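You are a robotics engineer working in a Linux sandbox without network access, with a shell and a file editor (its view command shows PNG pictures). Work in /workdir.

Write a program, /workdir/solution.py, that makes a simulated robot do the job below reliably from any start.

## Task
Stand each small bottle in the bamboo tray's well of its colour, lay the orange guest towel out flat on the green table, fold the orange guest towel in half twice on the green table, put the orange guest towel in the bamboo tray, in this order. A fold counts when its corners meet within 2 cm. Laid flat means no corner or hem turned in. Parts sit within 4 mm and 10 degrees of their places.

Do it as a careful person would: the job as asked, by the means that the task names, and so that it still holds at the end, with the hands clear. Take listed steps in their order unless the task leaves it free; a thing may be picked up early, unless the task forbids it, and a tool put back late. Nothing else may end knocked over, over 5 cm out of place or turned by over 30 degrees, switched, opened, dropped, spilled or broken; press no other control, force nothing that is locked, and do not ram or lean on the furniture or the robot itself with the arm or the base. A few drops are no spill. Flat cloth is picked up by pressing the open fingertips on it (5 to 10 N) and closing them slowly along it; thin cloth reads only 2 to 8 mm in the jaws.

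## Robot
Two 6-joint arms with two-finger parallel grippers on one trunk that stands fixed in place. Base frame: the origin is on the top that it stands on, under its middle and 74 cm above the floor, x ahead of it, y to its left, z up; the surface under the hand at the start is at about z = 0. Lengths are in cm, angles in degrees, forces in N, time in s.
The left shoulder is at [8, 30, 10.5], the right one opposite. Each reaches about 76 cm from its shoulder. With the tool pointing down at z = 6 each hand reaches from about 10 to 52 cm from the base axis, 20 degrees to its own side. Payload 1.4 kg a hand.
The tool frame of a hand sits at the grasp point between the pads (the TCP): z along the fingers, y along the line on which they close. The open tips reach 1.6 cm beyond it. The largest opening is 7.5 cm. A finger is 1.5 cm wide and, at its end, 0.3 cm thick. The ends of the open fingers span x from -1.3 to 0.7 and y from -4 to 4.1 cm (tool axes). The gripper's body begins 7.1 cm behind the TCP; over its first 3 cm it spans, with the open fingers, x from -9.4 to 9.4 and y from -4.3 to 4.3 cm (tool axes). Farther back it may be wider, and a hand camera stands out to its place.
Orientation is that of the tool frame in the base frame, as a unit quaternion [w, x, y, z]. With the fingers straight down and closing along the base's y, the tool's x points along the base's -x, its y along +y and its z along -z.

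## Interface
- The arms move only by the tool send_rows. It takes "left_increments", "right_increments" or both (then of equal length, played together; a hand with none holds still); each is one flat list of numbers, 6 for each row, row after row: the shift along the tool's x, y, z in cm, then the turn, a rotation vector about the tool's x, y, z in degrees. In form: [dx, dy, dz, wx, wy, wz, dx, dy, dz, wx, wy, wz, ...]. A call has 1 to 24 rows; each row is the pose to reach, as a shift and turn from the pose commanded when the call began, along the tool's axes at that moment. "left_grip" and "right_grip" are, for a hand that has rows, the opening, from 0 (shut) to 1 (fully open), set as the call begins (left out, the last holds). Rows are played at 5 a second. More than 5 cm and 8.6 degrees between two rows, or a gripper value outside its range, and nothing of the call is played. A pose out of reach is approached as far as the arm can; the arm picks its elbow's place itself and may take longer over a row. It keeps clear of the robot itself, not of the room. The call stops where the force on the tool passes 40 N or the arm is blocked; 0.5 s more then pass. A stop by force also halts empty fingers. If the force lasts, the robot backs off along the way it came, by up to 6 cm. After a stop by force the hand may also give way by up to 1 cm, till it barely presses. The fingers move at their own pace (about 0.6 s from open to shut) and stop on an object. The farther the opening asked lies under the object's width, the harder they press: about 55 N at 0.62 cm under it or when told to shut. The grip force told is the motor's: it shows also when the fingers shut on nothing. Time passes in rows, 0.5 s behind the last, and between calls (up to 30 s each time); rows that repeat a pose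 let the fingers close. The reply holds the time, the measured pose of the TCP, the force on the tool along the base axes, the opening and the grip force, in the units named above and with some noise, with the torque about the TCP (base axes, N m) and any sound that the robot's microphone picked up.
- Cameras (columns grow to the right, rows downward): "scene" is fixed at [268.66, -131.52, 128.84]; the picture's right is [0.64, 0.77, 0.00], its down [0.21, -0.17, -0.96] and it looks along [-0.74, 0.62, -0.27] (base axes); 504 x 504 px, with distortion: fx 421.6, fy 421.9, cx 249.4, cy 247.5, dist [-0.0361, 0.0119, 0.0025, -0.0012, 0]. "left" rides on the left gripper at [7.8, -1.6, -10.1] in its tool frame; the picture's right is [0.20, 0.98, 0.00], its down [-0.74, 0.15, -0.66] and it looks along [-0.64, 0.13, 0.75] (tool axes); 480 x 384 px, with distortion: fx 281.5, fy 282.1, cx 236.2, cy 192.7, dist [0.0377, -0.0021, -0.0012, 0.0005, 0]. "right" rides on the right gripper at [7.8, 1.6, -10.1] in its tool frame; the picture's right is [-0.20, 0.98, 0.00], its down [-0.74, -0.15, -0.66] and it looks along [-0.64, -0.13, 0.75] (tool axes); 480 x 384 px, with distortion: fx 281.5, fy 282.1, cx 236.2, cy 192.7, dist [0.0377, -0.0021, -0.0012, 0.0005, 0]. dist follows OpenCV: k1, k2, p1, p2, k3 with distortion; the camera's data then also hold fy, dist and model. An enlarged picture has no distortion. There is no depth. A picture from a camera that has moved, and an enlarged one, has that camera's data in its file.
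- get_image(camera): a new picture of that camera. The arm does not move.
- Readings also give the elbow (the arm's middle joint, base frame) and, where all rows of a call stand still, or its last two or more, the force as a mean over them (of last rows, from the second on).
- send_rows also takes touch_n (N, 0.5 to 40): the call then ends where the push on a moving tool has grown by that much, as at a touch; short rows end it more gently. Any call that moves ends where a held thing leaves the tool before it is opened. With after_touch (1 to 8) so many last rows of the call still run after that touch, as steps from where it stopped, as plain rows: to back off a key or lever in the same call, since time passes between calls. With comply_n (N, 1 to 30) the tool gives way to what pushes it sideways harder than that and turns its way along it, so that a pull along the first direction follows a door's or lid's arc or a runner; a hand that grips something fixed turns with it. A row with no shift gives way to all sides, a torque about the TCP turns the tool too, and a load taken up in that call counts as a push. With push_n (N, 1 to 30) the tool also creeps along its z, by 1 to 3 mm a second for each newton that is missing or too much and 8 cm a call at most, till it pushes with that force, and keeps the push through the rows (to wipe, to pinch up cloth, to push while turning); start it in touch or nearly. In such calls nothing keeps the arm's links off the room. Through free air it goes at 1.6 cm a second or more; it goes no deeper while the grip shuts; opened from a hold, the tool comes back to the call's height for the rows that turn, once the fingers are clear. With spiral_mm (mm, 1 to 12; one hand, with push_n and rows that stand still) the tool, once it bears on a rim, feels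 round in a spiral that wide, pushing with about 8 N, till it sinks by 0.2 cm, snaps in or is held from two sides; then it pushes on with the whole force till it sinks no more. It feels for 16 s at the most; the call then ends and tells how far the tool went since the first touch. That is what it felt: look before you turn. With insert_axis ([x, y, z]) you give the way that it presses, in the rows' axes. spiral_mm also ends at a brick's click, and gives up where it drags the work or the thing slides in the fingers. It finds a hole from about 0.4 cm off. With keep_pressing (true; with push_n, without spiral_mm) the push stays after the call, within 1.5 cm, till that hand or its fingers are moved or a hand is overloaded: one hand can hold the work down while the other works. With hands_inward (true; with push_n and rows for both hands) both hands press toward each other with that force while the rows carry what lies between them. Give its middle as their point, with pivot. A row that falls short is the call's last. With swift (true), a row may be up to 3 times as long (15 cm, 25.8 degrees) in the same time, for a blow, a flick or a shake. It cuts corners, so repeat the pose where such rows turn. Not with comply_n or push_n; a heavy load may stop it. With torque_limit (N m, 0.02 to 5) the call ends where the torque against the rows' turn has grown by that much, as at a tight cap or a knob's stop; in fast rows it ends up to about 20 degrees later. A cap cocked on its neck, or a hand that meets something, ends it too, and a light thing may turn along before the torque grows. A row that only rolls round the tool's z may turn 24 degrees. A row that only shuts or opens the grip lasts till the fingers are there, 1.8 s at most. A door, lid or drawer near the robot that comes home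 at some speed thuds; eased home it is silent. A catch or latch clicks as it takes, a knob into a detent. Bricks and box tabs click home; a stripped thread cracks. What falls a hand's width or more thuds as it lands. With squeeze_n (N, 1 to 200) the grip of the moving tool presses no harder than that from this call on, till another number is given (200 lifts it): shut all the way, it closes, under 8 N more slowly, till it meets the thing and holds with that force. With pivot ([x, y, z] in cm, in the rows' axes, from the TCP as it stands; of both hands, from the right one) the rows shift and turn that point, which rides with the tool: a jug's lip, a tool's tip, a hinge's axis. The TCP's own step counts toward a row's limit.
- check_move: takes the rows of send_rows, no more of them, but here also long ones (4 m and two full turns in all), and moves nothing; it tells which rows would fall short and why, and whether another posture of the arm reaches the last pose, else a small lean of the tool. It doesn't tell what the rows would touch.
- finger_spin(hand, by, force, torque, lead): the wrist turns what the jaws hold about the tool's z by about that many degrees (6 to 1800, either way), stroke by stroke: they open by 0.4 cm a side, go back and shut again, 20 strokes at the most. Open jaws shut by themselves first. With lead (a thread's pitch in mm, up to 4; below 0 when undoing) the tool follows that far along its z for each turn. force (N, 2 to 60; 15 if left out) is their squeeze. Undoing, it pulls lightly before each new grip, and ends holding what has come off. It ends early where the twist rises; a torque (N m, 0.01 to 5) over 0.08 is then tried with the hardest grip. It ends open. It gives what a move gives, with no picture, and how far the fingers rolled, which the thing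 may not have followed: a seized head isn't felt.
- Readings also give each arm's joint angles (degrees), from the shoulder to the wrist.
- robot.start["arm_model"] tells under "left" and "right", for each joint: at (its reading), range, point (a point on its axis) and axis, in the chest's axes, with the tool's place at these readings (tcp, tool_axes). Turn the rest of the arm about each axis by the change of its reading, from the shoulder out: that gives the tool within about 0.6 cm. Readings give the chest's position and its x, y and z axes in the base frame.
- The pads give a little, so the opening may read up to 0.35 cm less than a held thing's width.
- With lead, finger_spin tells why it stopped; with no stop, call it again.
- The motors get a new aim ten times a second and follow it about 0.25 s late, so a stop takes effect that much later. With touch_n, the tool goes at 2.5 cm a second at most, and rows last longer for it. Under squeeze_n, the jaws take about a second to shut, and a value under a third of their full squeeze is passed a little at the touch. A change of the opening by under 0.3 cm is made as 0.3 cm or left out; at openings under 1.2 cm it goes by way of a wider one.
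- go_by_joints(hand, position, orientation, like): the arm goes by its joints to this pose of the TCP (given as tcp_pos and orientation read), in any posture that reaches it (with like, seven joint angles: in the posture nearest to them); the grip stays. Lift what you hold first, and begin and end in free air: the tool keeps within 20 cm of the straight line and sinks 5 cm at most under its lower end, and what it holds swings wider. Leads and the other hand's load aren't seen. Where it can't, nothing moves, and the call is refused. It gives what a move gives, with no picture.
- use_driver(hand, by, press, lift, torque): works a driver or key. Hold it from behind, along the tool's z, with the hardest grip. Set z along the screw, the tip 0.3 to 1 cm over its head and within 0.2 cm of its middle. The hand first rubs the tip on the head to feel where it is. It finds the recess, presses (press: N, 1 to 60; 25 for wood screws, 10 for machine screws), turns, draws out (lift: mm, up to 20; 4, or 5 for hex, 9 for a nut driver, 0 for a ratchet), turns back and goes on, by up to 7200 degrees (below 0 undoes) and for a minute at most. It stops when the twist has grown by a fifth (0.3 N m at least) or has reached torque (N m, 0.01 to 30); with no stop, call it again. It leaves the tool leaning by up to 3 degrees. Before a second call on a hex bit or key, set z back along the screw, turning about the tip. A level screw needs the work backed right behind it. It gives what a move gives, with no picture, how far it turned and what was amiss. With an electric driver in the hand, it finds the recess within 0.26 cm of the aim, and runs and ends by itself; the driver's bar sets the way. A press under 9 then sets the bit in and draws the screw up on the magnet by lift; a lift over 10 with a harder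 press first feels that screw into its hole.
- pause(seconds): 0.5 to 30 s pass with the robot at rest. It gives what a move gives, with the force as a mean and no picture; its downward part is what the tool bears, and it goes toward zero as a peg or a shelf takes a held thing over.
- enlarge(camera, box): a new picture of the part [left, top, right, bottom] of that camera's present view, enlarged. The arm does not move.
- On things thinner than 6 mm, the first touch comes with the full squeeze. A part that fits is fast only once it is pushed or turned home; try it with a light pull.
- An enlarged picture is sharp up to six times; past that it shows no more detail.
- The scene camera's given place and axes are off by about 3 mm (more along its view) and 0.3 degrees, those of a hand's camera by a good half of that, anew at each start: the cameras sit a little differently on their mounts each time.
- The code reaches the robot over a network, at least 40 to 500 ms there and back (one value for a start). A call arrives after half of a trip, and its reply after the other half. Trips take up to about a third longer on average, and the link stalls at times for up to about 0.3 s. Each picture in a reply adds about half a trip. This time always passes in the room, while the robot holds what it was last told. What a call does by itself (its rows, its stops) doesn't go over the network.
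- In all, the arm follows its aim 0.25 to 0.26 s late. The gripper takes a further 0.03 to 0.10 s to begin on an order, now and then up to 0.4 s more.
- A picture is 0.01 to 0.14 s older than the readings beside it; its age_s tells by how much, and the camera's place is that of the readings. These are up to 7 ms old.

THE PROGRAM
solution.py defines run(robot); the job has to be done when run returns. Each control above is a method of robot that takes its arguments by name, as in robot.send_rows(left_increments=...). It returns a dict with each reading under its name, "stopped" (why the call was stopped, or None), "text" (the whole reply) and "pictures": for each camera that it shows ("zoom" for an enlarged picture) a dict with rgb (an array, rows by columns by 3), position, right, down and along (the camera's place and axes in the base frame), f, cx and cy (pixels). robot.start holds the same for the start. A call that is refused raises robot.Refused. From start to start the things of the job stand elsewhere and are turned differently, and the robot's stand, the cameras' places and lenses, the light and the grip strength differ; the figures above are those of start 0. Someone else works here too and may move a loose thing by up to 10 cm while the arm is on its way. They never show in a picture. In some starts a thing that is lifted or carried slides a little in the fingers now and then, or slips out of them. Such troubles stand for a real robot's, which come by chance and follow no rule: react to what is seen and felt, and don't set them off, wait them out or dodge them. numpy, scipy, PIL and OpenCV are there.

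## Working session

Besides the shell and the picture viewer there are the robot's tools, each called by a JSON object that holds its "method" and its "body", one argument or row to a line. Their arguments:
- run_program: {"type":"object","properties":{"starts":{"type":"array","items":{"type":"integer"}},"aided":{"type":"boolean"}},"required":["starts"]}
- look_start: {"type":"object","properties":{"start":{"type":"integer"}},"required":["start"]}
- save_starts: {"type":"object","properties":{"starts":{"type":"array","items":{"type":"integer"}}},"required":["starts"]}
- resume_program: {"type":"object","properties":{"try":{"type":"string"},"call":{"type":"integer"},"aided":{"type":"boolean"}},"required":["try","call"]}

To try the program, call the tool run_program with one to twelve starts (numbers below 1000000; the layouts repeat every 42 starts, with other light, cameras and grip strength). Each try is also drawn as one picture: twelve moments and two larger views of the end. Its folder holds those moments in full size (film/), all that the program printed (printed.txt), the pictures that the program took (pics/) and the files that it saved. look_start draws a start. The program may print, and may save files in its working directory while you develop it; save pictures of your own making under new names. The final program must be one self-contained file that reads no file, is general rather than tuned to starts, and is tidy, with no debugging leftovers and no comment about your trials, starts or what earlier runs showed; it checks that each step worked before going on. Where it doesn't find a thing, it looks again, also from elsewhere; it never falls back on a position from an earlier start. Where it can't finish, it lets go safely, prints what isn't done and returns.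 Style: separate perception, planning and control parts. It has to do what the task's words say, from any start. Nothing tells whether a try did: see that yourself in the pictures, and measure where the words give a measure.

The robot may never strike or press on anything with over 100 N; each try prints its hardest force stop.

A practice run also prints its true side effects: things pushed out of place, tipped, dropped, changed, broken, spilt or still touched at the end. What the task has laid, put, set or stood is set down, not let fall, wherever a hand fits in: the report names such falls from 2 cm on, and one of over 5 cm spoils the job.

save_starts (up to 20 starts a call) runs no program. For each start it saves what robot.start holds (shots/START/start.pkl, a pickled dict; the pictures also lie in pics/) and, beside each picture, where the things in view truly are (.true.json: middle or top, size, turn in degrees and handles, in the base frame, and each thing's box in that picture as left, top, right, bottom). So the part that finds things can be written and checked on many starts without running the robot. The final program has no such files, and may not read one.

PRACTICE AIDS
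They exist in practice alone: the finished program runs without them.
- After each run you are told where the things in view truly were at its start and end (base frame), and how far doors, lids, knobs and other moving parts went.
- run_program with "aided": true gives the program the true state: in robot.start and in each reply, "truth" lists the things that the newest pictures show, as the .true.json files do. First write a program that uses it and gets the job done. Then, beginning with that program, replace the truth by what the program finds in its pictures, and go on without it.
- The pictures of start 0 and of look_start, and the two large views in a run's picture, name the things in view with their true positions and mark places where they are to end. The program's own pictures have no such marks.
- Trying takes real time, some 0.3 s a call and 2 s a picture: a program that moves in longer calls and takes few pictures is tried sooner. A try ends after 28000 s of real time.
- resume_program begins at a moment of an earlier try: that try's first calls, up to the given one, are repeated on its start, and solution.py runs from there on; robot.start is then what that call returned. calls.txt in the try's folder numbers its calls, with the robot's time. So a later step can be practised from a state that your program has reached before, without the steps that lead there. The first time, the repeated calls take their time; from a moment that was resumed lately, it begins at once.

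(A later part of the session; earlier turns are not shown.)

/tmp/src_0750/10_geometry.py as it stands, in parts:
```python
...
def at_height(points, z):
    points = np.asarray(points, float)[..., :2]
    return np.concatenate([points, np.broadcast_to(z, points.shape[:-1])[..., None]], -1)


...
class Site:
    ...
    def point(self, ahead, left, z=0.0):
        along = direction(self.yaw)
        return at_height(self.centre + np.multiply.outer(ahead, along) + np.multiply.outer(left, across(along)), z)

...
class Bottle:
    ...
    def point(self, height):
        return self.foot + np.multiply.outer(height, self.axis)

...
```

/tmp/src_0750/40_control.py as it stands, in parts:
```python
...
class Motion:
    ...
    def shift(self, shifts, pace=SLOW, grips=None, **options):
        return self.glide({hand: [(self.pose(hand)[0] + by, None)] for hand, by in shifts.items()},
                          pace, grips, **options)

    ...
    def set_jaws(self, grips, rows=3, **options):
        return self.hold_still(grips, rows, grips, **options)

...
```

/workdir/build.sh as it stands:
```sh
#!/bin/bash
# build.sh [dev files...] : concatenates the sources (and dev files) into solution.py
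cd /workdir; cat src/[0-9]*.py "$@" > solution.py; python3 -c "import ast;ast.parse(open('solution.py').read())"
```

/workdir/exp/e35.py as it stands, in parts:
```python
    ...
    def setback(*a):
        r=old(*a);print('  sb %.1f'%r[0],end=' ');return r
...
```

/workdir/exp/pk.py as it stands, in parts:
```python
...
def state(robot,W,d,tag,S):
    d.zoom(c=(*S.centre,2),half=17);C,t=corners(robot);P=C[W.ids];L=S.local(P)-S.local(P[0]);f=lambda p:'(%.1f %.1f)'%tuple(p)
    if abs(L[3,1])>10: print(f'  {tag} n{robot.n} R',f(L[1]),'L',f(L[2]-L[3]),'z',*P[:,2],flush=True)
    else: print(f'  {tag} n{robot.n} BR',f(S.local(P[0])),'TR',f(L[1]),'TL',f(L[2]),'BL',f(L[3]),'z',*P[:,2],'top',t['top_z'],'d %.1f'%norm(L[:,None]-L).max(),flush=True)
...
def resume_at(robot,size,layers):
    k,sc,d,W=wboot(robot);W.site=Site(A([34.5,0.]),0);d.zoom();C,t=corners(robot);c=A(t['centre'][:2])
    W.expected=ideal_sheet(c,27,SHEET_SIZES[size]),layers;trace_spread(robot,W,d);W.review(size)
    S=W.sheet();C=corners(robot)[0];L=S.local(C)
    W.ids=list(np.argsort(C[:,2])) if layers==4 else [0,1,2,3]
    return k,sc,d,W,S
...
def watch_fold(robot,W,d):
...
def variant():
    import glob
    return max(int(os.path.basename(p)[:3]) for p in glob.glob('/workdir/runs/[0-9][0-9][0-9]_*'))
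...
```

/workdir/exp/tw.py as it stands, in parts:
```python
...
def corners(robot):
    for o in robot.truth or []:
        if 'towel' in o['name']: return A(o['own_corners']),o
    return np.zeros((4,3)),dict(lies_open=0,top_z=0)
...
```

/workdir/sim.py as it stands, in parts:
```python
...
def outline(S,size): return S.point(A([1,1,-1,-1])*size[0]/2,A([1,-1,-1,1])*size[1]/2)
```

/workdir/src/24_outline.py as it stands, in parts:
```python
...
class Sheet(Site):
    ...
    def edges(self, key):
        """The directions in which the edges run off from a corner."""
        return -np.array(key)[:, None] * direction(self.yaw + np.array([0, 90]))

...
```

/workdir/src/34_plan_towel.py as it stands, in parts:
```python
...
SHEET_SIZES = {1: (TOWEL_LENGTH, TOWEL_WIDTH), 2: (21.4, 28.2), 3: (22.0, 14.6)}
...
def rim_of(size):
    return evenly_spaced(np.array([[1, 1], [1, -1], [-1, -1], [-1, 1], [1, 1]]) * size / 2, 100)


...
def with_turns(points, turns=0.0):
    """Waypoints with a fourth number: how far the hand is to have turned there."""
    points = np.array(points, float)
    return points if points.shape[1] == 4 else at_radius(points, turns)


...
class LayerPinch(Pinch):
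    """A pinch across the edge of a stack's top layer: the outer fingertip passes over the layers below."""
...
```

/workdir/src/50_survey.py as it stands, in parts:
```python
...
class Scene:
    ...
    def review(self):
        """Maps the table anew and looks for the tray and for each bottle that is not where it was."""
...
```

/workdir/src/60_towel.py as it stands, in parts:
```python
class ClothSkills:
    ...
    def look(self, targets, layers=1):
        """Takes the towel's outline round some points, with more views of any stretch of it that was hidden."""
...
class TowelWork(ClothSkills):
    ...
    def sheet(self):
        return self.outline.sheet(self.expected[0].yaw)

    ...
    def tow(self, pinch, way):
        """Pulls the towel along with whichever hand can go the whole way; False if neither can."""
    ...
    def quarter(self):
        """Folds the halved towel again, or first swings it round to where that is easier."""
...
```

```bash
cd /workdir && python3 t64.py runs/065_start{65,66,67,72,75,76,77,78,82,83}; for r in 056 057 058 059; do echo == $r; cut -c1-200 runs/${r}_start51/printed.txt; done
```

```text
== 065_start65
  n544 1>2 R [-0.3 -1.0] L [ 1.1 -1.1] B [-1.3 27.3] z [ 0.3  1.3  1.7  1.3] 2.1
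  n569 2>2 R [-0.3 -1.0] L [ 1.0 -1.1] B [-1.4 27.3] z [ 0.3  1.3  1.6  1.3] 2.0
  n608 2>3 TR [-0.4 -0.9] TL [ 0.1 -1.5] BL [-0.8  0.3] z [ 0.3  0.8  1.3  2.1] 4.2 delta 2.8 d 2.1
  n635 3>3 TR [-0.3 -0.9] TL [ 0.1 -1.4] BL [-0.7 -0.0] z [ 0.3  0.8  1.3  2.5] 4.0 delta 2.3 d 1.6
  n671 3>4 TR [-0.6 -0.7] TL [ 0.0 -1.1] BL [-0.6  0.4] z [ 0.9  1.4  1.9  3.0] 4.5 delta 2.3 d 1.7
  n696 4>4 TR [-0.6 -0.8] TL [ 0.0 -1.0] BL [-0.3  0.3] z [ 0.9  1.4  1.9  2.8] 4.6 delta 2.2 d 1.4
  n721 4>4 TR [-0.6 -0.8] TL [-0.1 -0.9] BL [-0.1  0.5] z [ 0.9  1.4  1.9  2.6] 4.5 delta 2.2 d 1.4
== 065_start66
  n453 1>2 R [-0.2 -0.9] L [ 0.5 -1.1] B [-0.8 27.3] z [ 0.3  0.8  1.5  1.2] 2.2
  n478 2>2 R [-0.2 -0.9] L [ 0.5 -1.1] B [-1.0 27.2] z [ 0.3  0.8  1.5  1.2] 1.9
  n515 2>3 TR [-0.2 -0.8] TL [ 0.0 -1.8] BL [-0.3  0.3] z [ 0.3  0.8  1.1  2.2] 3.9 delta 3.0 d 2.2
  n540 3>3 TR [-0.4 -0.7] TL [-0.1 -1.8] BL [ 0.2  0.6] z [ 0.3  0.7  1.0  2.0] 3.8 delta 3.0 d 2.4
  n576 3>4 TR [-0.6 -0.6] TL [-0.3 -1.2] BL [-0.1  1.3] z [ 0.9  1.3  1.7  2.6] 4.6 delta 3.0 d 2.5
  n601 4>4 TR [-0.5 -0.5] TL [-0.2 -1.0] BL [ 0.4  1.2] z [ 0.9  1.3  1.7  3.1] 4.5 delta 2.7 d 2.3
  n626 4>4 TR [-0.6 -0.4] TL [-0.2 -0.8] BL [ 0.6  1.1] z [ 0.9  1.3  1.7  3.0] 4.5 delta 2.3 d 2.1
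== 065_start67
  n577 1>2 R [-0.2 -1.6] L [-0.1 -2.5] B [-0.3 27.1] z [ 0.6  1.3  2.4  0.3] 2.4
  n602 2>2 R [-0.2 -1.6] L [-0.2 -2.4] B [-0.6 27.0] z [ 0.7  1.3  2.4  0.3] 2.4
  n637 2>2 R [-0.3 -1.5] L [ 0.2 -1.6] B [-0.4 27.3] z [ 0.6  1.2  2.2  0.3] 2.2
  n676 2>3 TR [-0.1 -1.5] TL [ 0.1 -2.1] BL [-0.2  0.4] z [ 0.3  0.6  1.0  2.3] 3.6 delta 4.0 d 2.5
  n712 3>4 TR [ 0.2 -1.1] TL [ 0.7 -1.6] BL [ 0.5  0.3] z [ 0.9  1.3  1.7  2.8] 3.7 delta 3.0 d 1.9
  n737 4>4 TR [ 0.3 -1.1] TL [ 1.3 -0.8] BL [ 0.7  1.0] z [ 0.9  1.4  2.0  4.3] 4.3 delta 2.8 d 2.1
  n765 4>4 TR [ 0.3 -1.0] TL [ 1.4 -0.5] BL [ 1.0  0.9] z [ 0.9  1.5  2.0  4.3] 4.3 delta 2.5 d 2.1
== 065_start72
  n579 1>2 R [-0.2 -1.3] L [ 0.0 -1.9] B [-0.4 27.0] z [ 0.3  0.9  2.4  0.4] 2.4
  n604 2>2 R [-0.2 -1.3] L [-0.0 -1.8] B [-0.6 26.9] z [ 0.3  0.9  2.4  0.4] 2.5
  n648 2>3 TR [-0.2 -1.1] TL [ 0.1 -1.5] BL [-0.3  0.7] z [ 0.3  0.7  1.2  2.4] 3.6 delta 3.2 d 2.2
  n687 3>4 TR [-0.2 -0.9] TL [ 0.2 -1.3] BL [-0.2  0.6] z [ 0.9  1.4  1.8  3.0] 4.1 delta 2.8 d 1.9
  n712 4>4 TR [-0.2 -0.9] TL [ 0.2 -1.3] BL [-0.1  0.7] z [ 0.9  1.3  1.8  3.9] 4.0 delta 2.9 d 2.0
  n737 4>4 TR [-0.1 -0.9] TL [ 0.3 -1.3] BL [ 0.1  0.9] z [ 0.9  1.3  1.8  4.1] 4.1 delta 3.1 d 2.2
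== 065_start75
  n513 1>2 R [-0.1 -1.2] L [ 0.3 -1.4] B [-0.5 27.3] z [ 0.3  1.0  1.1  0.9] 2.2
  n541 2>2 R [-0.2 -1.1] L [ 0.3 -1.4] B [-0.7 27.6] z [ 0.3  1.0  1.1  0.9] 1.8
  n582 2>3 TR [-0.1 -1.0] TL [-0.1 -1.9] BL [-0.5  0.4] z [ 0.3  0.8  1.2  2.1] 4.4 delta 3.3 d 2.3
  n607 3>3 TR [-0.0 -0.9] TL [ 0.0 -1.7] BL [-0.6  0.7] z [ 0.3  0.8  1.2  2.1] 4.2 delta 3.4 d 2.5
  n632 3>3 TR [-0.2 -1.0] TL [-0.1 -1.6] BL [ 0.1  0.5] z [ 0.3  0.7  1.2  2.0] 4.0 delta 3.0 d 2.0
  n670 3>4 TR [-0.1 -0.5] TL [ 0.2 -1.0] BL [ 0.5  1.8] z [ 0.9  1.4  1.9  2.4] 4.6 delta 3.3 d 2.8
  n695 4>4 TR [-0.1 -0.7] TL [ 0.1 -1.0] BL [ 0.7  1.5] z [ 0.9  1.4  1.9  2.2] 4.6 delta 3.1 d 2.6
  n720 4>4 TR [-0.1 -0.6] TL [ 0.1 -0.5] BL [ 1.0  1.1] z [ 0.9  1.3  1.9  2.6] 4.5 delta 2.2 d 2.1
== 065_start76
  n539 1>2 R [-0.5 -0.8] L [ 0.4 -1.0] B [-0.5 27.2] z [ 0.3  1.2  1.5  0.3] 2.7
  n566 2>2 R [-0.4 -0.8] L [ 0.2 -0.9] B [-0.7 27.5] z [ 0.3  1.4  1.5  0.3] 2.2
  n608 2>3 TR [-0.3 -0.5] TL [-0.0 -1.1] BL [-0.9  0.5] z [ 0.3  0.7  1.2  2.4] 3.6 delta 2.1 d 1.8
  n646 3>4 TR [-0.4 -0.5] TL [-0.2 -1.2] BL [-0.8  0.4] z [ 0.9  1.3  1.8  3.0] 4.5 delta 2.1 d 1.7
== 065_start77
  n520 1>2 R [ 0.1 -0.6] L [ 0.0 -0.9] B [-0.6 27.5] z [ 0.3  1.2  1.6  1.2] 2.1
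  n545 2>2 R [ 0.2 -0.6] L [ 0.1 -0.8] B [-0.6 27.5] z [ 0.3  1.2  1.5  1.1] 2.0
  n588 2>3 TR [ 0.1 -0.6] TL [ 0.4 -0.8] BL [ 0.5  1.5] z [ 0.3  0.8  1.4  2.1] 3.9 delta 2.9 d 2.3
  n613 3>3 TR [ 0.0 -0.5] TL [ 0.4 -0.6] BL [ 0.9  1.2] z [ 0.3  0.8  1.4  2.4] 3.9 delta 2.3 d 1.9
  n650 3>4 TR [-0.1 -0.3] TL [ 0.2 -0.6] BL [ 0.4  1.4] z [ 0.9  1.4  2.0  2.7] 4.5 delta 2.3 d 2.0
  n682 4>4 TR [-0.2 -0.4] TL [ 0.2 -0.6] BL [ 0.4  1.0] z [ 0.9  1.4  2.0  2.9] 4.5 delta 2.1 d 1.6
== 065_start78
  n531 1>2 R [ 0.2 -0.6] L [ 0.5 -1.1] B [-0.4 27.3] z [ 0.3  1.4  1.2  0.5] 2.2
  n556 2>2 R [ 0.2 -0.6] L [ 0.4 -1.1] B [-0.3 27.4] z [ 0.3  1.5  1.1  0.5] 2.3
  n595 2>3 TR [ 0.3 -0.7] TL [ 0.3 -2.0] BL [-0.2  0.8] z [ 0.3  0.8  0.9  2.2] 3.4 delta 3.4 d 2.8
  n620 3>3 TR [ 0.2 -0.6] TL [ 0.3 -1.9] BL [ 0.4  0.4] z [ 0.3  0.8  1.0  2.2] 3.6 delta 2.9 d 2.2
  n648 3>3 TR [ 0.1 -0.6] TL [ 0.5 -1.6] BL [ 0.8  0.7] z [ 0.3  0.8  1.1  2.0] 3.5 delta 2.8 d 2.3
  n686 3>4 TR [-0.1 -0.4] TL [ 0.1 -1.1] BL [ 0.6  1.1] z [ 0.9  1.4  1.9  2.5] 4.3 delta 2.7 d 2.3
  n711 4>4 TR [-0.2 -0.5] TL [ 0.1 -1.1] BL [ 1.0  0.7] z [ 0.9  1.4  1.9  2.5] 4.3 delta 2.2 d 2.0
  n736 4>4 TR [-0.2 -0.5] TL [ 0.1 -1.1] BL [ 1.1  0.9] z [ 0.9  1.4  1.9  2.5] 4.3 delta 2.5 d 2.3
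== 065_start82
  n611 1>2 R [ 0.2 -0.8] L [ 0.7 -1.3] B [-1.2 27.5] z [ 0.3  0.9  1.2  1.1] 2.3
  n636 2>2 R [ 0.2 -0.9] L [ 0.8 -1.2] B [-1.0 27.5] z [ 0.3  0.9  1.1  1.0] 2.5
  n674 2>3 TR [ 0.1 -0.8] TL [ 0.2 -1.7] BL [-0.3  0.4] z [ 0.3  0.8  1.3  2.1] 3.5 delta 2.9 d 2.1
  n704 3>3 TR [ 0.1 -0.9] TL [ 0.3 -1.6] BL [-0.2  0.4] z [ 0.3  0.8  1.3  2.5] 3.5 delta 3.0 d 2.1
  n731 3>3 TR [ 0.2 -0.9] TL [ 0.3 -1.5] BL [ 0.2  0.0] z [ 0.3  0.8  1.3  2.3] 3.5 delta 2.4 d 1.5
  n769 3>4 TR [ 0.1 -0.9] TL [ 0.3 -1.3] BL [ 0.5  0.4] z [ 0.9  1.4  1.9  2.7] 4.2 delta 2.6 d 1.7
  n794 4>4 TR [ 0.1 -0.9] TL [ 0.4 -1.3] BL [ 0.5  0.1] z [ 0.9  1.4  1.9  2.8] 4.3 delta 2.3 d 1.4
== 065_start83
  n449 1>2 R [-0.7 -0.1] L [ 0.2 -1.3] B [-0.4 27.3] z [ 0.3  1.2  1.7  1.4] 1.8
  n474 2>2 R [-0.7 -0.1] L [-0.2 -0.7] B [-0.7 27.5] z [ 0.3  1.2  1.5  1.1] 1.9
  n512 2>3 TR [-0.8 -0.3] TL [ 0.1 -0.7] BL [ 0.6  1.4] z [ 0.3  0.9  1.4  1.7] 3.9 delta 2.4 d 2.2
  n537 3>3 TR [-0.9 -0.3] TL [ 0.1 -0.7] BL [ 0.5  1.7] z [ 0.3  0.9  1.4  1.0] 3.8 delta 2.7 d 2.4
  n562 3>3 TR [-0.8 -0.2] TL [ 0.2 -0.6] BL [ 0.7  1.8] z [ 0.3  0.9  1.4  0.8] 3.7 delta 2.6 d 2.5
  n602 3>4 TR [-1.0 -0.0] TL [-0.0 -0.5] BL [ 0.5  2.3] z [ 0.9  1.5  2.0  1.6] 4.6 delta 2.9 d 2.9
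  n630 4>4 TR [-0.9 -0.1] TL [-0.0 -0.4] BL [ 0.5  1.8] z [ 0.9  1.5  2.0  1.7] 4.5 delta 2.3 d 2.4
  n667 4>4 TR [-0.9 -0.1] TL [ 0.0 -0.3] BL [ 0.7  1.5] z [ 0.9  1.5  2.0  2.0] 4.4 delta 1.9 d 2.3
== 056
 n11 t605 S2>2 0.52 sz [21.3 28.2] rag 0.4 at [31. -2.] 28 off (-0.0 -0.9) (0.2 -1.3) d 1.3
  half n13 R (-0.0 -0.9) L (0.2 -1.3) z 0.3 1.0 1.2 0.9
  fold 0 w 0.46 0.61   down n36 BR (10.6 -6.9) TR (-0.2 -0.9) TL (0.4 3.2) BL (-0.0 3.2) z 0.3 1.2 4.7 4.0 top 4.7 d 4.1
  right gone n41 BR (10.6 -6.9) TR (-0.2 -0.9) TL (0.4 3.2) BL (-0.0 3.1) z 0.3 1.2 4.6 4.0 top 4.6 d 4.1
[43.65 -7.68  2.83] [-0.02 -0.33 -0.94]
30 [-0.26  0.11 -0.96] [-38.64  58.04  37.69  69.53  -8.27  63.57] 2.6928645087879843 2.790596552215285
  tilt 30 n43 BR (10.7 -7.7) TR (-0.2 -0.8) TL (0.1 3.2) BL (-0.2 3.2) z 0.3 1.3 4.9 4.2 top 4.9 d 4.0
[44.15 -8.23  2.8 ] 0.43
55 [-0.44  0.45 -0.77] [-40.78  57.54  38.32  68.51  -1.51  69.01] 3.3190994392039883 2.8155324212178305
  tilt 55 n45 BR (11.0 -8.1) TR (-0.3 -0.8) TL (-0.2 3.2) BL (-0.5 3.1) z 0.3 1.4 4.9 4.2 top 4.9 d 3.9
[44.59 -8.64  2.53] 0.43
  open n48 BR (10.9 -8.1) TR (-0.2 -0.8) TL (0.4 2.0) BL (-0.4 2.2) z 0.3 1.2 4.6 3.5 top 4.6 d 3.1
  back n50 BR (10.8 -8.1) TR (-0.1 -0.8) TL (0.5 -1.2) BL (0.3 1.1) z 0.3 0.8 1.4 2.0 top 3.0 d 2.3
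 n62 t690 S2>3 0.28 sz [22.8 14.6] rag 0.5 at [36. -8.] 23 off (-0.0 -0.9) (0.6 -1.1) (0.2 1.1) d 2.3
  packet n64 BR (10.1 -6.6) TR (-0.0 -0.9) TL (0.6 -1.1) BL (0.2 1.1) z 0.3 0.8 1.4 2.0 top 3.0 d 2.3
== 057
 n14 t608 S2>2 0.52 sz [21.3 28.3] rag 0.4 at [31. -2.] 28 off (-0.0 -0.9) (0.2 -1.3) d 1.3
  fold 0 w 0.43 0.61  n52 t677 S2>3 0.28 sz [22.9 14.6] rag 0.5 at [35. -7.] 28 off (-0.0 -0.9) (0.8 -1.0) (0.6 0.9) d 1.9
  packet n54 BR (9.9 -6.6) TR (-0.0 -0.9) TL (0.8 -1.0) BL (0.6 0.9) z 0.3 0.8 1.3 2.0 top 3.8 d 1.9
  comb right z 0.8 miss [-0.1 -0.  -0. ] [2. 1. 5.] moved [ 0.  -0.2 -0.1] 2.96 [2. 1. 7.]
  combed n60 BR (9.9 -6.1) TR (-0.1 -0.5) TL (0.7 -1.2) BL (0.7 0.3) z 0.2 0.2 0.9 2.8 top 3.8 d 1.5
STOPPED 62 stopped in row 4 (right hand): the held thing left the tool; the commanded pose is now the
  off n66 BR (9.8 -6.8) TR (-0.1 -1.0) TL (0.7 -1.3) BL (1.1 0.6) z 0.3 0.8 1.3 2.2 top 3.8 d 2.0
  comb right z 0.4 miss [-0.2  0.1 -0.3] [4. 1. 5.] moved [-0.  -0.1  0.1] 2.93 [3. 2. 5.]
  fence n73 BR (10.0 -6.9) TR (-0.3 -0.6) TL (0.3 -0.9) BL (0.5 0.4) z 0.2 1.0 1.5 2.7 top 3.8 d 1.3
  off n79 BR (9.9 -7.5) TR (-0.4 -0.9) TL (0.4 -1.2) BL (0.9 0.6) z 0.3 0.8 1.4 2.1 top 3.8 d 1.9
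 n90 t739 S3>3 0.28 sz [22.7 14.4] rag 0.7 at [35. -8.] 24 off (-0.3 -1.0) (0.4 -1.2) (0.8 0.6) d 1.9
  pressed n108 BR (9.9 -7.5) TR (-0.4 -0.9) TL (0.3 -1.2) BL (0.9 0.6) z 0.3 0.8 1.4 2.1 top 3.8 d 1.9
w 0.84   shut n113 BR (9.8 -7.9) TR (-0.3 -1.0) TL (0.4 -1.1) BL (0.7 0.7) z 0.3 0.8 1.4 2.1 top 4.1 d 2.0
  lifted n115 BR (9.4 -7.6) TR (-0.3 -0.8) TL (0.4 -1.0) BL (0.7 0.7) z 0.3 0.8 1.4 2.1 top 5.2 d 1.9
   tow [31.  8.  6.] [[0.0, -1.0, 0.5], [0.7, -0.9, 1.0], [0.6, 0.8, 1.8]]
   tow [33. 25.  6.] [[-0.3, -0.9, 0.5], [0.3, -1.0, 1.0], [0.9, 0.6, 1.8]]
   tow [34. 38.  6.] [[-0.5, -0.6, 0.4], [0.3, -0.8, 1.0], [0.9, 0.8, 1.8]]
   tow [34. 39.  3.] [[-0.5, -0.6, 0.4], [0.3, -0.8, 1.0], [0.9, 0.8, 1.8]]
 n139 t825 S3>4 0.26 sz [22.5 14.7] rag 1.2 at [34. 36.] -2 off (-0.4 -0.6) (0.3 -0.8) (0.9 0.8) d 1.9
  tray n141 BR (10.0 -6.7) TR (-0.4 -0.6) TL (0.3 -0.8) BL (0.9 0.8) z 0.9 1.3 1.9 2.7 top 4.3 d 1.9
FAILED 141 AttributeError("'NoneType' object has no attribute 'items'") ['run:2699', 'comb:2673']
== 058
 n14 t609 S2>2 0.52 sz [21.3 28.3] rag 0.4 at [31. -2.] 28 off (-0.0 -0.9) (0.2 -1.3) d 1.3
30 {'left': array([-22.,  21., 106.,  53., -10.,  19.]), 'right': array([ 73.,  31.,  89.,  61., -10., -46.])}
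45 {'left': array([-24.,  20., 106.,  52.,  -9.,   6.]), 'right': array([ 73.,  31.,  89.,  61., -10., -46.])}
60 {'left': array([-26.,  22., 102.,  55.,  -9.,  -7.]), 'right': array([ 71.,  34.,  84.,  65.,  -8., -45.])}
75 {'left': array([-27.,  21., 104.,  53., -10., -20.]), 'right': array([ 70.,  37.,  80.,  69.,  -5., -45.])}
  fold 0    pressed (-0.8 -1.0 0.2) T (0.1 -1.5 0.9) B (-0.1 -0.3 0.6) BR (0.4 -27.7 0.3)
w 0.35 0.61    shut (-2.1 -2.0 0.4) T (-1.3 -2.6 1.6) B (-2.0 -1.9 1.2) BR (0.2 -27.4 0.3)
   down (-1.3 1.9 2.7) T (-0.4 2.8 3.6) B (-1.4 2.0 3.2) BR (0.0 0.0 0.3)
 n59 t690 S2>3 0.28 sz [22.7 14.4] rag 1.2 at [35. -7.] 29 off (-0.0 -0.9) (1.3 0.3) (-0.3 1.1) d 2.0
  packet n61 BR (9.9 -6.7) TR (-0.0 -0.9) TL (1.3 0.3) BL (-0.3 1.1) z 0.3 0.9 1.9 2.2 top 4.1 d 2.0
== 059
 n14 t608 S2>2 0.52 sz [21.4 28.2] rag 0.4 at [31. -2.] 28 off (-0.0 -0.9) (0.2 -1.3) d 1.3
  fold 0    pressed (-2.7 -1.5 0.4) T (-0.1 -1.4 1.1) B (-0.3 -0.2 0.9) BR (0.3 -27.7 0.3)
w 0.43 0.58    shut (-3.2 -2.7 0.5) T (-0.7 -2.4 2.3) B (-1.2 -2.3 1.8) BR (0.2 -27.4 0.3)
 regrip 45    tilted (-2.9 0.5) T (-1.7 1.9) B (-2.0 1.3) w 0.41 z [ 0.13 -0.72 -0.69] [1. 1. 2.]
   loose (-3.2 0.9) T (-2.0 1.9) B (-2.2 1.2) w 1.62 z [ 0.13 -0.72 -0.68] [ 1.  0. -0.]
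   advanced (-3.9 1.0) T (-2.8 1.8) B (-2.9 1.2) w 1.62 z [ 0.13 -0.72 -0.69] [ 0.  0. -1.]
   regripped (-3.8 0.8) T (-2.9 1.8) B (-3.1 1.3) w 0.38 z [ 0.13 -0.72 -0.68] [1. 1. 3.]
   upright (-2.8 1.3) T (-2.6 2.5) B (-2.5 2.0) w 0.38 z [-0.14 -0.23 -0.96] [-2.  1.  1.]
   down (-2.2 3.1 2.8) T (0.6 3.5 4.2) B (-0.0 3.5 3.7) BR (0.0 0.0 0.3)
 n68 t692 S2>3 0.28 sz [22.6 14.7] rag 0.5 at [35. -8.] 27 off (-0.1 -1.0) (0.8 -1.1) (0.3 0.8) d 2.0
  packet n70 BR (10.2 -6.3) TR (-0.1 -1.0) TL (0.8 -1.1) BL (0.3 0.8) z 0.3 0.8 1.3 2.1 top 3.5 d 2.0
```

```bash
cd /workdir && cat exp/e30.py exp/e31.py exp/e34.py | head -80; grep -n "" runs/065_start78/calls.txt | sed -n '550,560p'; cat runs/059_start51/calls.txt | head -5; ls runs/059_start51
```

```text
@guarded
def run(robot):
    k,sc,d,W,S=resume_at(robot,2,2);watch_fold(robot,W,d)
    for t in (30,45,60,75):
        TW['t']=t;g=W.rehearse_fold(plan_second_fold(S));print(t,g and {h:q.round() for h,(p,q) in g.items()})
    TW['t']=45
    W.quarter();W.review(2);S=W.sheet();st=lambda tag:state(robot,W,d,tag,S);st('packet')
@guarded
def run(robot):
    k,sc,d,W,S=resume_at(robot,2,2);watch_fold(robot,W,d)
    hook(W,'shut',lambda r:len(W.held)==2 and regrip(robot,W,d,55,1.6,0.8))
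    W.quarter();W.review(2);S=W.sheet();st=lambda tag:state(robot,W,d,tag,S);st('packet')
STARTS=[47,48,51,52,54,55,57,60,61,63,70,74]
def closed_pinch(robot,W,d,opening,rise,place):
    k=W.skills;S=W.sheet()
    class P_(Pinch): opening=property(lambda s:opening)
    P=P_((S.corners[1,1]*(1+place)+S.corners[-1,1]*(1-place))/2,-across(direction(S.yaw)),(rise+.2)/.4)
    def offs(tag=None):
        d.zoom(c=(*S.centre,2),half=12);C=corners(robot)[0][W.ids];return S.local(C[1:])-S.local(C[0])
    a=offs();f=lambda b:' '.join('%.1f'%v for v in (b-a)[:,1]);print(f'  CP {opening}/{rise}/{place}',end=' ')
    G=min((W.plan({h:[(P,0)]}) for h in HANDS),key=lambda p:p[1])[0];(h,),=[list(G)]
    try: W.take(G)
    except Setback as e: print('SB',end=' ')
    print('| lift',f(offs()),end='');t=W.tips(h);W.carry({h:[at_height(t[:2]-1*P.inward,6),at_height(t[:2]-1*P.inward,2.5)]},checked=False);W.let_go(-P.inward);b=offs();print(' | end',f(b),'x',*('%.1f'%v for v in (b-a)[:,0]))
@guarded
def run(robot):
    global plan_stowing
    k,sc,d,W=wboot(robot);trace_spread(robot,W,d);v=STARTS.index(d.n)
    W.prepare();stage=0
    for i in range(4):
        try: W.spread()
        except Setback as e: print('SB',e,end='');W.free_hands()
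        stage=W.review(0)
        if stage: break
    else: return
    W.ids=ident(corners(robot)[0]);W.halve();W.review(1)
    for i in range(3):
        try: W.quarter()
        except Setback as e: print('SB',e,end='');W.free_hands()
        stage=W.review(2)
        if stage!=2: break
    if stage!=3: return
    S=W.sheet();state(robot,W,d,'packet',S)
    V=[(5.1,1.4,0),(4.1,1.2,0),(6.3,1.4,0),(5.1,2.3,0),(5.1,1.4,.6),(5.1,.8,0)]
    for j in range(3):
        closed_pinch(robot,W,d,*V[(v+2*j+(v//6)*j)%6]);W.expected=ideal_sheet(A(corners(robot)[1]['centre'][:2]),S.yaw,SHEET_SIZES[3]),4;W.look(W.expected[0].point(*rim_of(SHEET_SIZES[3]).T)[::4,:2],4)
    state(robot,W,d,'packet',W.sheet())
    old=plan_stowing;H=(6,11,17)[v%3]
    def plan_stowing(sheet,tray):
        P,way=old(sheet,tray)
        if H>6:
            bed=Site(tray.bed,heading(across(tray.along)));L=bed.local(way)[:,0];way[:-2,2]=np.interp(L[:-2],[-22,-12],[5,H]).clip(way[:-2,2],None)
            mid=[[*bed.point(a,0,z),way[-1,3]] for a,z in ({11:[(-2,11),(2.5,7.5)],17:[(-9,17),(-7.5,14),(-4.5,12.5),(1.5,7.5)]}[H])]
            way=np.vstack([way[:-2][L[:-2]<-11],mid,way[-1:]])
        return P,way
    print('H',H);tell=watch_stow(robot,W,d,W.sheet(),False)
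    W.stow();W.review(3);S=W.sheet();state(robot,W,d,'tray',S);print('DONE')
550:550 1155.1 s send_rows
551:551 1156.2 s send_rows
552:552 1156.5 s get_image
553:553 1159.4 s send_rows
554:554 1160.4 s send_rows
555:555 1160.8 s get_image
556:556 1164.4 s send_rows
557:557 1164.8 s enlarge
558:558 1169.4 s send_rows
559:559 1173.1 s send_rows
560:560 1173.5 s get_image
1 1.4 s pause
2 6.0 s send_rows
3 7.0 s send_rows
4 7.3 s get_image
5 11.0 s send_rows
calls.txt
film
film.png
log.pkl
pics
printed.txt
solution.py
state.pkl
trace.pkl
```

```bash
cd /workdir && cat > exp/e36.py <<'EOF'
VAR={66:(1.2,0),67:(0,1.2),68:(2.2,0)}
@guarded
def run(robot):
    k,sc,d,W,S=resume_at(robot,2,2);extra,first=VAR.get(variant(),(1.2,0));print('variant',extra,first)
    def shut(pressing):
        if first: k.shift({h:at_height(p.inward*first,0) for h,p in W.held.items() if h=='left'})
        for hand,pinch in W.held.items():
            openings=np.linspace(pinch.opening,0.5*pinch.layers,4)
            for before,after in zip(openings,openings[1:]):
                k.shift({hand:at_height(pinch.inward*((before-after)/2+extra/3*(hand=='left')),0)},grips={hand:after if after>openings[-1] else 0})
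        k.set_jaws(dict.fromkeys(W.held,0),4)
    W.shut=shut;watch_fold(robot,W,d)
    W.quarter();W.review(2);S=W.sheet();state(robot,W,d,'packet',S)
EOF
./build.sh exp/common.py exp/tw.py exp/pk.py exp/e36.py
```

```text
(no output)
```

{"method": "resume_program", "body": {
  "try": "055_start51",
  "call": 281,
  "aided": true
}}

```text
start 51: the program ran to its end; ended at 680 s after 58 calls; force stops 0; side effects: none; picture: runs/066_start51/film.png
truly, at the start (base frame, cm): bamboo tray middle [31.1, 35.1, 1.3], turned 87.0 degrees; small hand cream bottle middle [34.0, -29.3, 4.3], turned 82.0 degrees; small bath foam bottle middle [42.3, -36.8, 4.3], turned 82.0 degrees; small shower gel bottle middle [40.1, -30.2, 4.3], turned 82.0 degrees; small pillow mist bottle middle [36.1, -35.9, 4.3], turned 82.0 degrees; orange guest towel middle [40.5, -7.4, 2.0], its own corners [[37.7, -16.3, 0.3], [45.3, -4.3, 0.3], [49.2, 0.9, 2.8], [32.4, -15.0, 0.3]], 27% lying open; green table top [28.0, -5.0, 0.0], turned 90.0 degrees; bamboo tray top [33.8, 35.0, 0.6], turned 87.0 degrees; small grey tray middle [36.6, -32.8, 0.7], turned 82.0 degrees; sugar lumps carton middle [25.4, 33.9, -25.0], turned 90.0 degrees; butter shortbread carton middle [17.8, 33.9, -25.0], turned 90.0 degrees
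truly, at the end (base frame, cm): bamboo tray middle [31.1, 35.1, 1.3], turned 87.0 degrees; small hand cream bottle middle [34.0, -29.3, 4.3], turned 82.0 degrees; small bath foam bottle middle [42.3, -36.8, 4.3], turned 82.0 degrees; small shower gel bottle middle [40.1, -30.2, 4.3], turned 82.0 degrees; small sun lotion bottle middle [30.0, -35.0, 4.3], turned 82.0 degrees; small pillow mist bottle middle [36.1, -35.9, 4.3], turned 82.0 degrees; orange guest towel middle [35.3, -8.1, 1.1], its own corners [[47.2, -9.1, 0.3], [47.6, -9.8, 0.8], [47.8, -10.4, 1.4], [46.3, -8.8, 2.1]], 28% lying open; green table top [28.0, -5.0, 0.0], turned 90.0 degrees; bamboo tray top [33.8, 35.0, 0.6], turned 87.0 degrees; small grey tray middle [36.6, -32.8, 0.7], turned 82.0 degrees; sugar lumps carton middle [25.4, 33.9, -25.0], turned 90.0 degrees; butter shortbread carton middle [17.8, 33.9, -25.0], turned 90.0 degrees
 n14 t608 S2>2 0.52 sz [21.3 28.2] rag 0.4 at [31. -2.] 28 off (-0.0 -0.9) (0.2 -1.3) d 1.3
variant 1.2 0
  fold 0    pressed (-2.1 -1.5 0.4) T (0.0 -1.4 1.0) B (-0.1 -0.2 0.7) BR (0.4 -27.7 0.3)
   shut (-2.8 -3.9 0.5) T (-0.8 -3.6 2.1) B (-1.2 -3.5 1.5) BR (0.2 -27.5 0.3)
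   down (-1.7 2.8 2.9) T (-0.1 3.2 4.6) B (-0.4 3.1 3.9) BR (0.0 0.0 0.3)
 n56 t679 S2>3 0.28 sz [22.1 14.6] rag 0.4 at [35. -8.] 25 off (0.1 -0.8) (0.0 -1.4) (-0.7 0.6) d 2.2
  packet n58 BR (10.5 -6.2) TR (0.1 -0.8) TL (0.0 -1.4) BL (-0.7 0.6) z 0.3 0.8 1.4 2.1 top 2.9 d 2.2
```

```bash
cd /workdir && cat > exp/e36.py <<'EOF'
VAR={67:[(2.5,4.0),(1.2,2.0),(-0.7,1.0)],68:[(3.0,5.0),(1.0,4.5)],69:[(2.5,5.0),(-1.5,3.0),(-0.7,0.8)]}
@guarded
def run(robot):
    global turning_over
    k,sc,d,W,S=resume_at(robot,2,2);v=VAR[variant()];print('variant',v);old=turning_over
    def turning_over(ends,way,length,layers):
        return old(ends,way,length,layers)[0],{hand:[at_height(end-back*way,z) for back,z in v] for hand,end in ends.items()}
    watch_fold(robot,W,d)
    W.quarter();W.review(2);S=W.sheet();state(robot,W,d,'packet',S)
EOF
./build.sh exp/common.py exp/tw.py exp/pk.py exp/e36.py
```

```text
(no output)
```

{"method": "resume_program", "body": {
  "try": "055_start51",
  "call": 281,
  "aided": true
}}

```text
start 51: the program ran to its end; ended at 680 s after 59 calls; force stops 0; side effects: none; picture: runs/067_start51/film.png
truly, at the start (base frame, cm): bamboo tray middle [31.1, 35.1, 1.3], turned 87.0 degrees; small hand cream bottle middle [34.0, -29.3, 4.3], turned 82.0 degrees; small bath foam bottle middle [42.3, -36.8, 4.3], turned 82.0 degrees; small shower gel bottle middle [40.1, -30.2, 4.3], turned 82.0 degrees; small pillow mist bottle middle [36.1, -35.9, 4.3], turned 82.0 degrees; orange guest towel middle [40.5, -7.4, 2.0], its own corners [[37.7, -16.3, 0.3], [45.3, -4.3, 0.3], [49.2, 0.9, 2.8], [32.4, -15.0, 0.3]], 27% lying open; green table top [28.0, -5.0, 0.0], turned 90.0 degrees; bamboo tray top [33.8, 35.0, 0.6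], turned 87.0 degrees; small grey tray middle [36.6, -32.8, 0.7], turned 82.0 degrees; sugar lumps carton middle [25.4, 33.9, -25.0], turned 90.0 degrees; butter shortbread carton middle [17.8, 33.9, -25.0], turned 90.0 degrees
truly, at the end (base frame, cm): bamboo tray middle [31.1, 35.1, 1.3], turned 87.0 degrees; small hand cream bottle middle [34.0, -29.3, 4.3], turned 82.0 degrees; small bath foam bottle middle [42.3, -36.8, 4.3], turned 82.0 degrees; small shower gel bottle middle [40.1, -30.2, 4.3], turned 82.0 degrees; small sun lotion bottle middle [30.0, -35.0, 4.3], turned 82.0 degrees; small pillow mist bottle middle [36.1, -35.9, 4.3], turned 82.0 degrees; orange guest towel middle [35.1, -8.9, 1.1], its own corners [[46.8, -10.5, 0.3], [47.1, -11.3, 0.8], [47.6, -11.0, 1.3], [46.7, -9.1, 2.1]], 28% lying open; green table top [28.0, -5.0, 0.0], turned 90.0 degrees; bamboo tray top [33.8, 35.0, 0.6], turned 87.0 degrees; small grey tray middle [36.6, -32.8, 0.7], turned 82.0 degrees; sugar lumps carton middle [25.4, 33.9, -25.0], turned 90.0 degrees; butter shortbread carton middle [17.8, 33.9, -25.0], turned 90.0 degrees
 n14 t608 S2>2 0.52 sz [21.4 28.2] rag 0.4 at [31. -2.] 28 off (-0.0 -0.9) (0.2 -1.3) d 1.3
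variant [(2.5, 4.0), (1.2, 2.0), (-0.7, 1.0)]
  fold 0    pressed (-2.2 -1.4 0.3) T (0.0 -1.5 1.0) B (-0.2 -0.2 0.7) BR (0.3 -27.7 0.3)
w 0.43 0.61    shut (-2.6 -2.8 0.5) T (-0.7 -2.6 2.0) B (-1.2 -2.4 1.8) BR (0.3 -27.2 0.3)
   down (-0.6 3.4 1.4) T (1.4 3.7 3.0) B (0.9 3.8 2.7) BR (0.0 0.0 0.3)
 n57 t679 S2>3 0.28 sz [22.2 14.6] rag 0.5 at [35. -9.] 26 off (-0.1 -0.9) (0.5 -0.8) (0.5 1.3) d 2.2
  packet n59 BR (9.8 -6.6) TR (-0.1 -0.9) TL (0.5 -0.8) BL (0.5 1.3) z 0.3 0.8 1.3 2.1 top 3.7 d 2.2
```

{"method": "resume_program", "body": {
  "try": "055_start51",
  "call": 281,
  "aided": true
}}

```text
start 51: the program ran to its end; ended at 678 s after 58 calls; force stops 0; side effects: none; picture: runs/068_start51/film.png
truly, at the start (base frame, cm): bamboo tray middle [31.1, 35.1, 1.3], turned 87.0 degrees; small hand cream bottle middle [34.0, -29.3, 4.3], turned 82.0 degrees; small bath foam bottle middle [42.3, -36.8, 4.3], turned 82.0 degrees; small shower gel bottle middle [40.1, -30.2, 4.3], turned 82.0 degrees; small pillow mist bottle middle [36.1, -35.9, 4.3], turned 82.0 degrees; orange guest towel middle [40.5, -7.4, 2.0], its own corners [[37.7, -16.3, 0.3], [45.3, -4.3, 0.3], [49.2, 0.9, 2.8], [32.4, -15.0, 0.3]], 27% lying open; green table top [28.0, -5.0, 0.0], turned 90.0 degrees; bamboo tray top [33.8, 35.0, 0.6], turned 87.0 degrees; small grey tray middle [36.6, -32.8, 0.7], turned 82.0 degrees; sugar lumps carton middle [25.4, 33.9, -25.0], turned 90.0 degrees; butter shortbread carton middle [17.8, 33.9, -25.0], turned 90.0 degrees
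truly, at the end (base frame, cm): bamboo tray middle [31.1, 35.1, 1.3], turned 87.0 degrees; small hand cream bottle middle [34.0, -29.3, 4.3], turned 82.0 degrees; small bath foam bottle middle [42.3, -36.8, 4.3], turned 82.0 degrees; small shower gel bottle middle [40.1, -30.2, 4.3], turned 82.0 degrees; small sun lotion bottle middle [30.0, -35.0, 4.3], turned 82.0 degrees; small pillow mist bottle middle [36.1, -35.9, 4.3], turned 82.0 degrees; orange guest towel middle [34.8, -7.6, 1.1], its own corners [[46.6, -8.1, 0.3], [47.0, -8.9, 0.8], [47.7, -9.4, 1.4], [46.5, -7.3, 2.0]], 29% lying open; green table top [28.0, -5.0, 0.0], turned 90.0 degrees; bamboo tray top [33.8, 35.0, 0.6], turned 87.0 degrees; small grey tray middle [36.6, -32.8, 0.7], turned 82.0 degrees; sugar lumps carton middle [25.4, 33.9, -25.0], turned 90.0 degrees; butter shortbread carton middle [17.8, 33.9, -25.0], turned 90.0 degrees
 n14 t608 S2>2 0.52 sz [21.5 28.2] rag 0.4 at [31. -2.] 28 off (-0.0 -0.9) (0.2 -1.3) d 1.3
variant [(3.0, 5.0), (1.0, 4.5)]
  fold 0    pressed (-2.1 -1.4 0.4) T (-0.0 -1.4 1.0) B (-0.2 -0.2 0.7) BR (0.3 -27.7 0.3)
w 0.41 0.55    shut (-2.6 -2.8 0.6) T (-0.7 -2.5 2.1) B (-1.2 -2.4 1.7) BR (0.2 -27.2 0.3)
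   down (-1.6 3.0 4.5) T (0.1 3.5 6.1) B (-0.3 3.5 5.7) BR (0.0 0.0 0.3)
 n56 t677 S2>3 0.29 sz [22.4 15.1] rag 0.7 at [35. -7.] 27 off (-0.0 -0.9) (0.4 -1.7) (0.3 0.8) d 2.4
  packet n58 BR (10.3 -6.2) TR (-0.0 -0.9) TL (0.4 -1.7) BL (0.3 0.8) z 0.3 0.8 1.4 2.0 top 4.3 d 2.4
```

```bash
cd /workdir && cat >> exp/pk.py <<'EOF'
def true_nip(robot,W,d,run=2.3,way=((1.5,0,1.1),(1.5,0,.4)),floor=0,opening=3.8):
    """way: (pull outward, pull backward, height above the top) from where the shut tips are"""
    S=W.sheet();back,inward=S.edges((1,-1));C=corners(robot)[0][W.ids];B=C[3,:2];sb=(B-S.corners[1,-1])@inward;top=floor+2.2
    P=LayerPinch(B+run*back-sb*run/24*inward,inward,1,top,-0.8);P.opening=opening
    at=P.point+(opening-.95)*inward
    ok=W.tow(P,with_turns([at_height(at-a*inward+b*back,top+z) for a,b,z in way]))
    W.expected=S,4;W.look(S.point(*rim_of(SHEET_SIZES[3]).T)[::4,:2],4);S=W.sheet();print(f' yaw {S.yaw:.0f} sb {W.outline.setback(S,(1,-1),top)[0]:.1f}',end='');state(robot,W,d,f'nip {ok}',S)
EOF
cat > exp/e36.py <<'EOF'
VAR={69:[dict(way=((3.2,.5,1.1),(3.2,.5,.4)))]*2,70:[dict(run=9,way=((3.2,.3,1.1),(3.2,.3,.4)))]*2,71:[dict(run=4,way=((-1,0,7),(1,.3,5),(2.5,.3,2),(2.5,.3,.4)))]*2}
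@guarded
def run(robot):
    k,sc,d,W,S=resume_at(robot,2,2);v=VAR[variant()];print('variant',v[0])
    W.quarter();W.review(2);S=W.sheet();state(robot,W,d,'packet',S)
    for kw in v: true_nip(robot,W,d,**kw)
EOF
./build.sh exp/common.py exp/tw.py exp/pk.py exp/e36.py
```

```text
(no output)
```

{"method": "resume_program", "body": {
  "try": "055_start51",
  "call": 281,
  "aided": true
}}

```text
start 51: the program ran to its end; ended at 782 s after 107 calls; force stops 0; side effects: none; picture: runs/069_start51/film.png
truly, at the start (base frame, cm): bamboo tray middle [31.1, 35.1, 1.3], turned 87.0 degrees; small hand cream bottle middle [34.0, -29.3, 4.3], turned 82.0 degrees; small bath foam bottle middle [42.3, -36.8, 4.3], turned 82.0 degrees; small shower gel bottle middle [40.1, -30.2, 4.3], turned 82.0 degrees; small pillow mist bottle middle [36.1, -35.9, 4.3], turned 82.0 degrees; orange guest towel middle [40.5, -7.4, 2.0], its own corners [[37.7, -16.3, 0.3], [45.3, -4.3, 0.3], [49.2, 0.9, 2.8], [32.4, -15.0, 0.3]], 27% lying open; green table top [28.0, -5.0, 0.0], turned 90.0 degrees; bamboo tray top [33.8, 35.0, 0.6], turned 87.0 degrees; small grey tray middle [36.6, -32.8, 0.7], turned 82.0 degrees; sugar lumps carton middle [25.4, 33.9, -25.0], turned 90.0 degrees; butter shortbread carton middle [17.8, 33.9, -25.0], turned 90.0 degrees
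truly, at the end (base frame, cm): bamboo tray middle [31.1, 35.1, 1.3], turned 87.0 degrees; small hand cream bottle middle [34.0, -29.3, 4.3], turned 82.0 degrees; small bath foam bottle middle [42.3, -36.8, 4.3], turned 82.0 degrees; small shower gel bottle middle [40.1, -30.2, 4.3], turned 82.0 degrees; small sun lotion bottle middle [30.0, -35.0, 4.3], turned 82.0 degrees; small pillow mist bottle middle [36.1, -35.9, 4.3], turned 82.0 degrees; orange guest towel middle [35.7, -8.0, 1.2], its own corners [[47.5, -8.7, 0.3], [47.8, -9.4, 0.8], [48.1, -10.3, 1.3], [47.1, -9.1, 2.2]], 27% lying open; green table top [28.0, -5.0, 0.0], turned 90.0 degrees; bamboo tray top [33.8, 35.0, 0.6], turned 87.0 degrees; small grey tray middle [36.6, -32.8, 0.7], turned 82.0 degrees; sugar lumps carton middle [25.4, 33.9, -25.0], turned 90.0 degrees; butter shortbread carton middle [17.8, 33.9, -25.0], turned 90.0 degrees
 n14 t607 S2>2 0.52 sz [21.3 28.3] rag 0.4 at [31. -2.] 28 off (-0.0 -0.9) (0.2 -1.3) d 1.3
variant {'way': ((3.2, 0.5, 1.1), (3.2, 0.5, 0.4))}
  fold 0 STOPPED 27 stopped in row 3 (right hand): the held thing left the tool; the commanded pose is now the
w 0.41 0.49  n53 t679 S2>3 0.28 sz [22.3 14.8] rag 0.6 at [35. -8.] 27 off (-0.1 -0.8) (-0.1 -1.8) (-0.0 0.6) d 2.4
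  packet n55 BR (10.5 -5.8) TR (-0.1 -0.8) TL (-0.1 -1.8) BL (-0.0 0.6) z 0.3 0.8 1.3 2.1 top 2.7 d 2.4
w 0.32  yaw 26 sb 2.3  nip True n80 BR (10.7 -6.1) TR (-0.0 -0.8) TL (-0.1 -1.7) BL (-0.3 0.3) z 0.3 0.8 1.3 2.0 top 3.0 d 2.0
w 0.38  yaw 24 sb 2.1  nip True n107 BR (10.9 -5.7) TR (-0.0 -0.8) TL (-0.1 -1.7) BL (-0.5 -0.2) z 0.3 0.8 1.3 2.2 top 3.1 d 1.7
```

{"method": "resume_program", "body": {
  "try": "055_start51",
  "call": 281,
  "aided": true
}}

```text
start 51: the program ran to its end; ended at 779 s after 107 calls; force stops 0; side effects: none; picture: runs/070_start51/film.png
truly, at the start (base frame, cm): bamboo tray middle [31.1, 35.1, 1.3], turned 87.0 degrees; small hand cream bottle middle [34.0, -29.3, 4.3], turned 82.0 degrees; small bath foam bottle middle [42.3, -36.8, 4.3], turned 82.0 degrees; small shower gel bottle middle [40.1, -30.2, 4.3], turned 82.0 degrees; small pillow mist bottle middle [36.1, -35.9, 4.3], turned 82.0 degrees; orange guest towel middle [40.5, -7.4, 2.0], its own corners [[37.7, -16.3, 0.3], [45.3, -4.3, 0.3], [49.2, 0.9, 2.8], [32.4, -15.0, 0.3]], 27% lying open; green table top [28.0, -5.0, 0.0], turned 90.0 degrees; bamboo tray top [33.8, 35.0, 0.6], turned 87.0 degrees; small grey tray middle [36.6, -32.8, 0.7], turned 82.0 degrees; sugar lumps carton middle [25.4, 33.9, -25.0], turned 90.0 degrees; butter shortbread carton middle [17.8, 33.9, -25.0], turned 90.0 degrees
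truly, at the end (base frame, cm): bamboo tray middle [31.1, 35.1, 1.3], turned 87.0 degrees; small hand cream bottle middle [34.0, -29.3, 4.3], turned 82.0 degrees; small bath foam bottle middle [42.3, -36.8, 4.3], turned 82.0 degrees; small shower gel bottle middle [40.1, -30.2, 4.3], turned 82.0 degrees; small sun lotion bottle middle [30.0, -35.0, 4.3], turned 82.0 degrees; small pillow mist bottle middle [36.1, -35.9, 4.3], turned 82.0 degrees; orange guest towel middle [35.6, -8.9, 1.2], its own corners [[47.2, -9.3, 0.3], [47.6, -10.2, 0.8], [47.7, -11.2, 1.2], [47.4, -9.5, 2.1]], 27% lying open; green table top [28.0, -5.0, 0.0], turned 90.0 degrees; bamboo tray top [33.8, 35.0, 0.6], turned 87.0 degrees; small grey tray middle [36.6, -32.8, 0.7], turned 82.0 degrees; sugar lumps carton middle [25.4, 33.9, -25.0], turned 90.0 degrees; butter shortbread carton middle [17.8, 33.9, -25.0], turned 90.0 degrees
 n14 t608 S2>2 0.52 sz [21.4 28.2] rag 0.3 at [31. -2.] 28 off (-0.0 -0.9) (0.2 -1.3) d 1.3
variant {'run': 9, 'way': ((3.2, 0.3, 1.1), (3.2, 0.3, 0.4))}
  fold 0 w 0.41 0.43  n52 t678 S2>3 0.28 sz [21.9 14.8] rag 0.4 at [35. -8.] 27 off (-0.0 -0.9) (-0.0 -2.0) (-0.4 0.8) d 2.8
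  packet n54 BR (10.6 -5.8) TR (-0.0 -0.9) TL (-0.0 -2.0) BL (-0.4 0.8) z 0.3 0.8 1.2 2.1 top 3.1 d 2.8
w 0.26  yaw 26 sb 1.6  nip True n79 BR (10.8 -5.9) TR (-0.1 -0.9) TL (-0.2 -1.9) BL (-0.4 -0.3) z 0.3 0.8 1.2 2.1 top 3.1 d 1.9
w 0.35  yaw 27 sb 2.0  nip True n107 BR (10.6 -6.0) TR (-0.0 -1.0) TL (-0.4 -1.9) BL (0.1 -0.3) z 0.3 0.8 1.2 2.1 top 3.0 d 2.0
```

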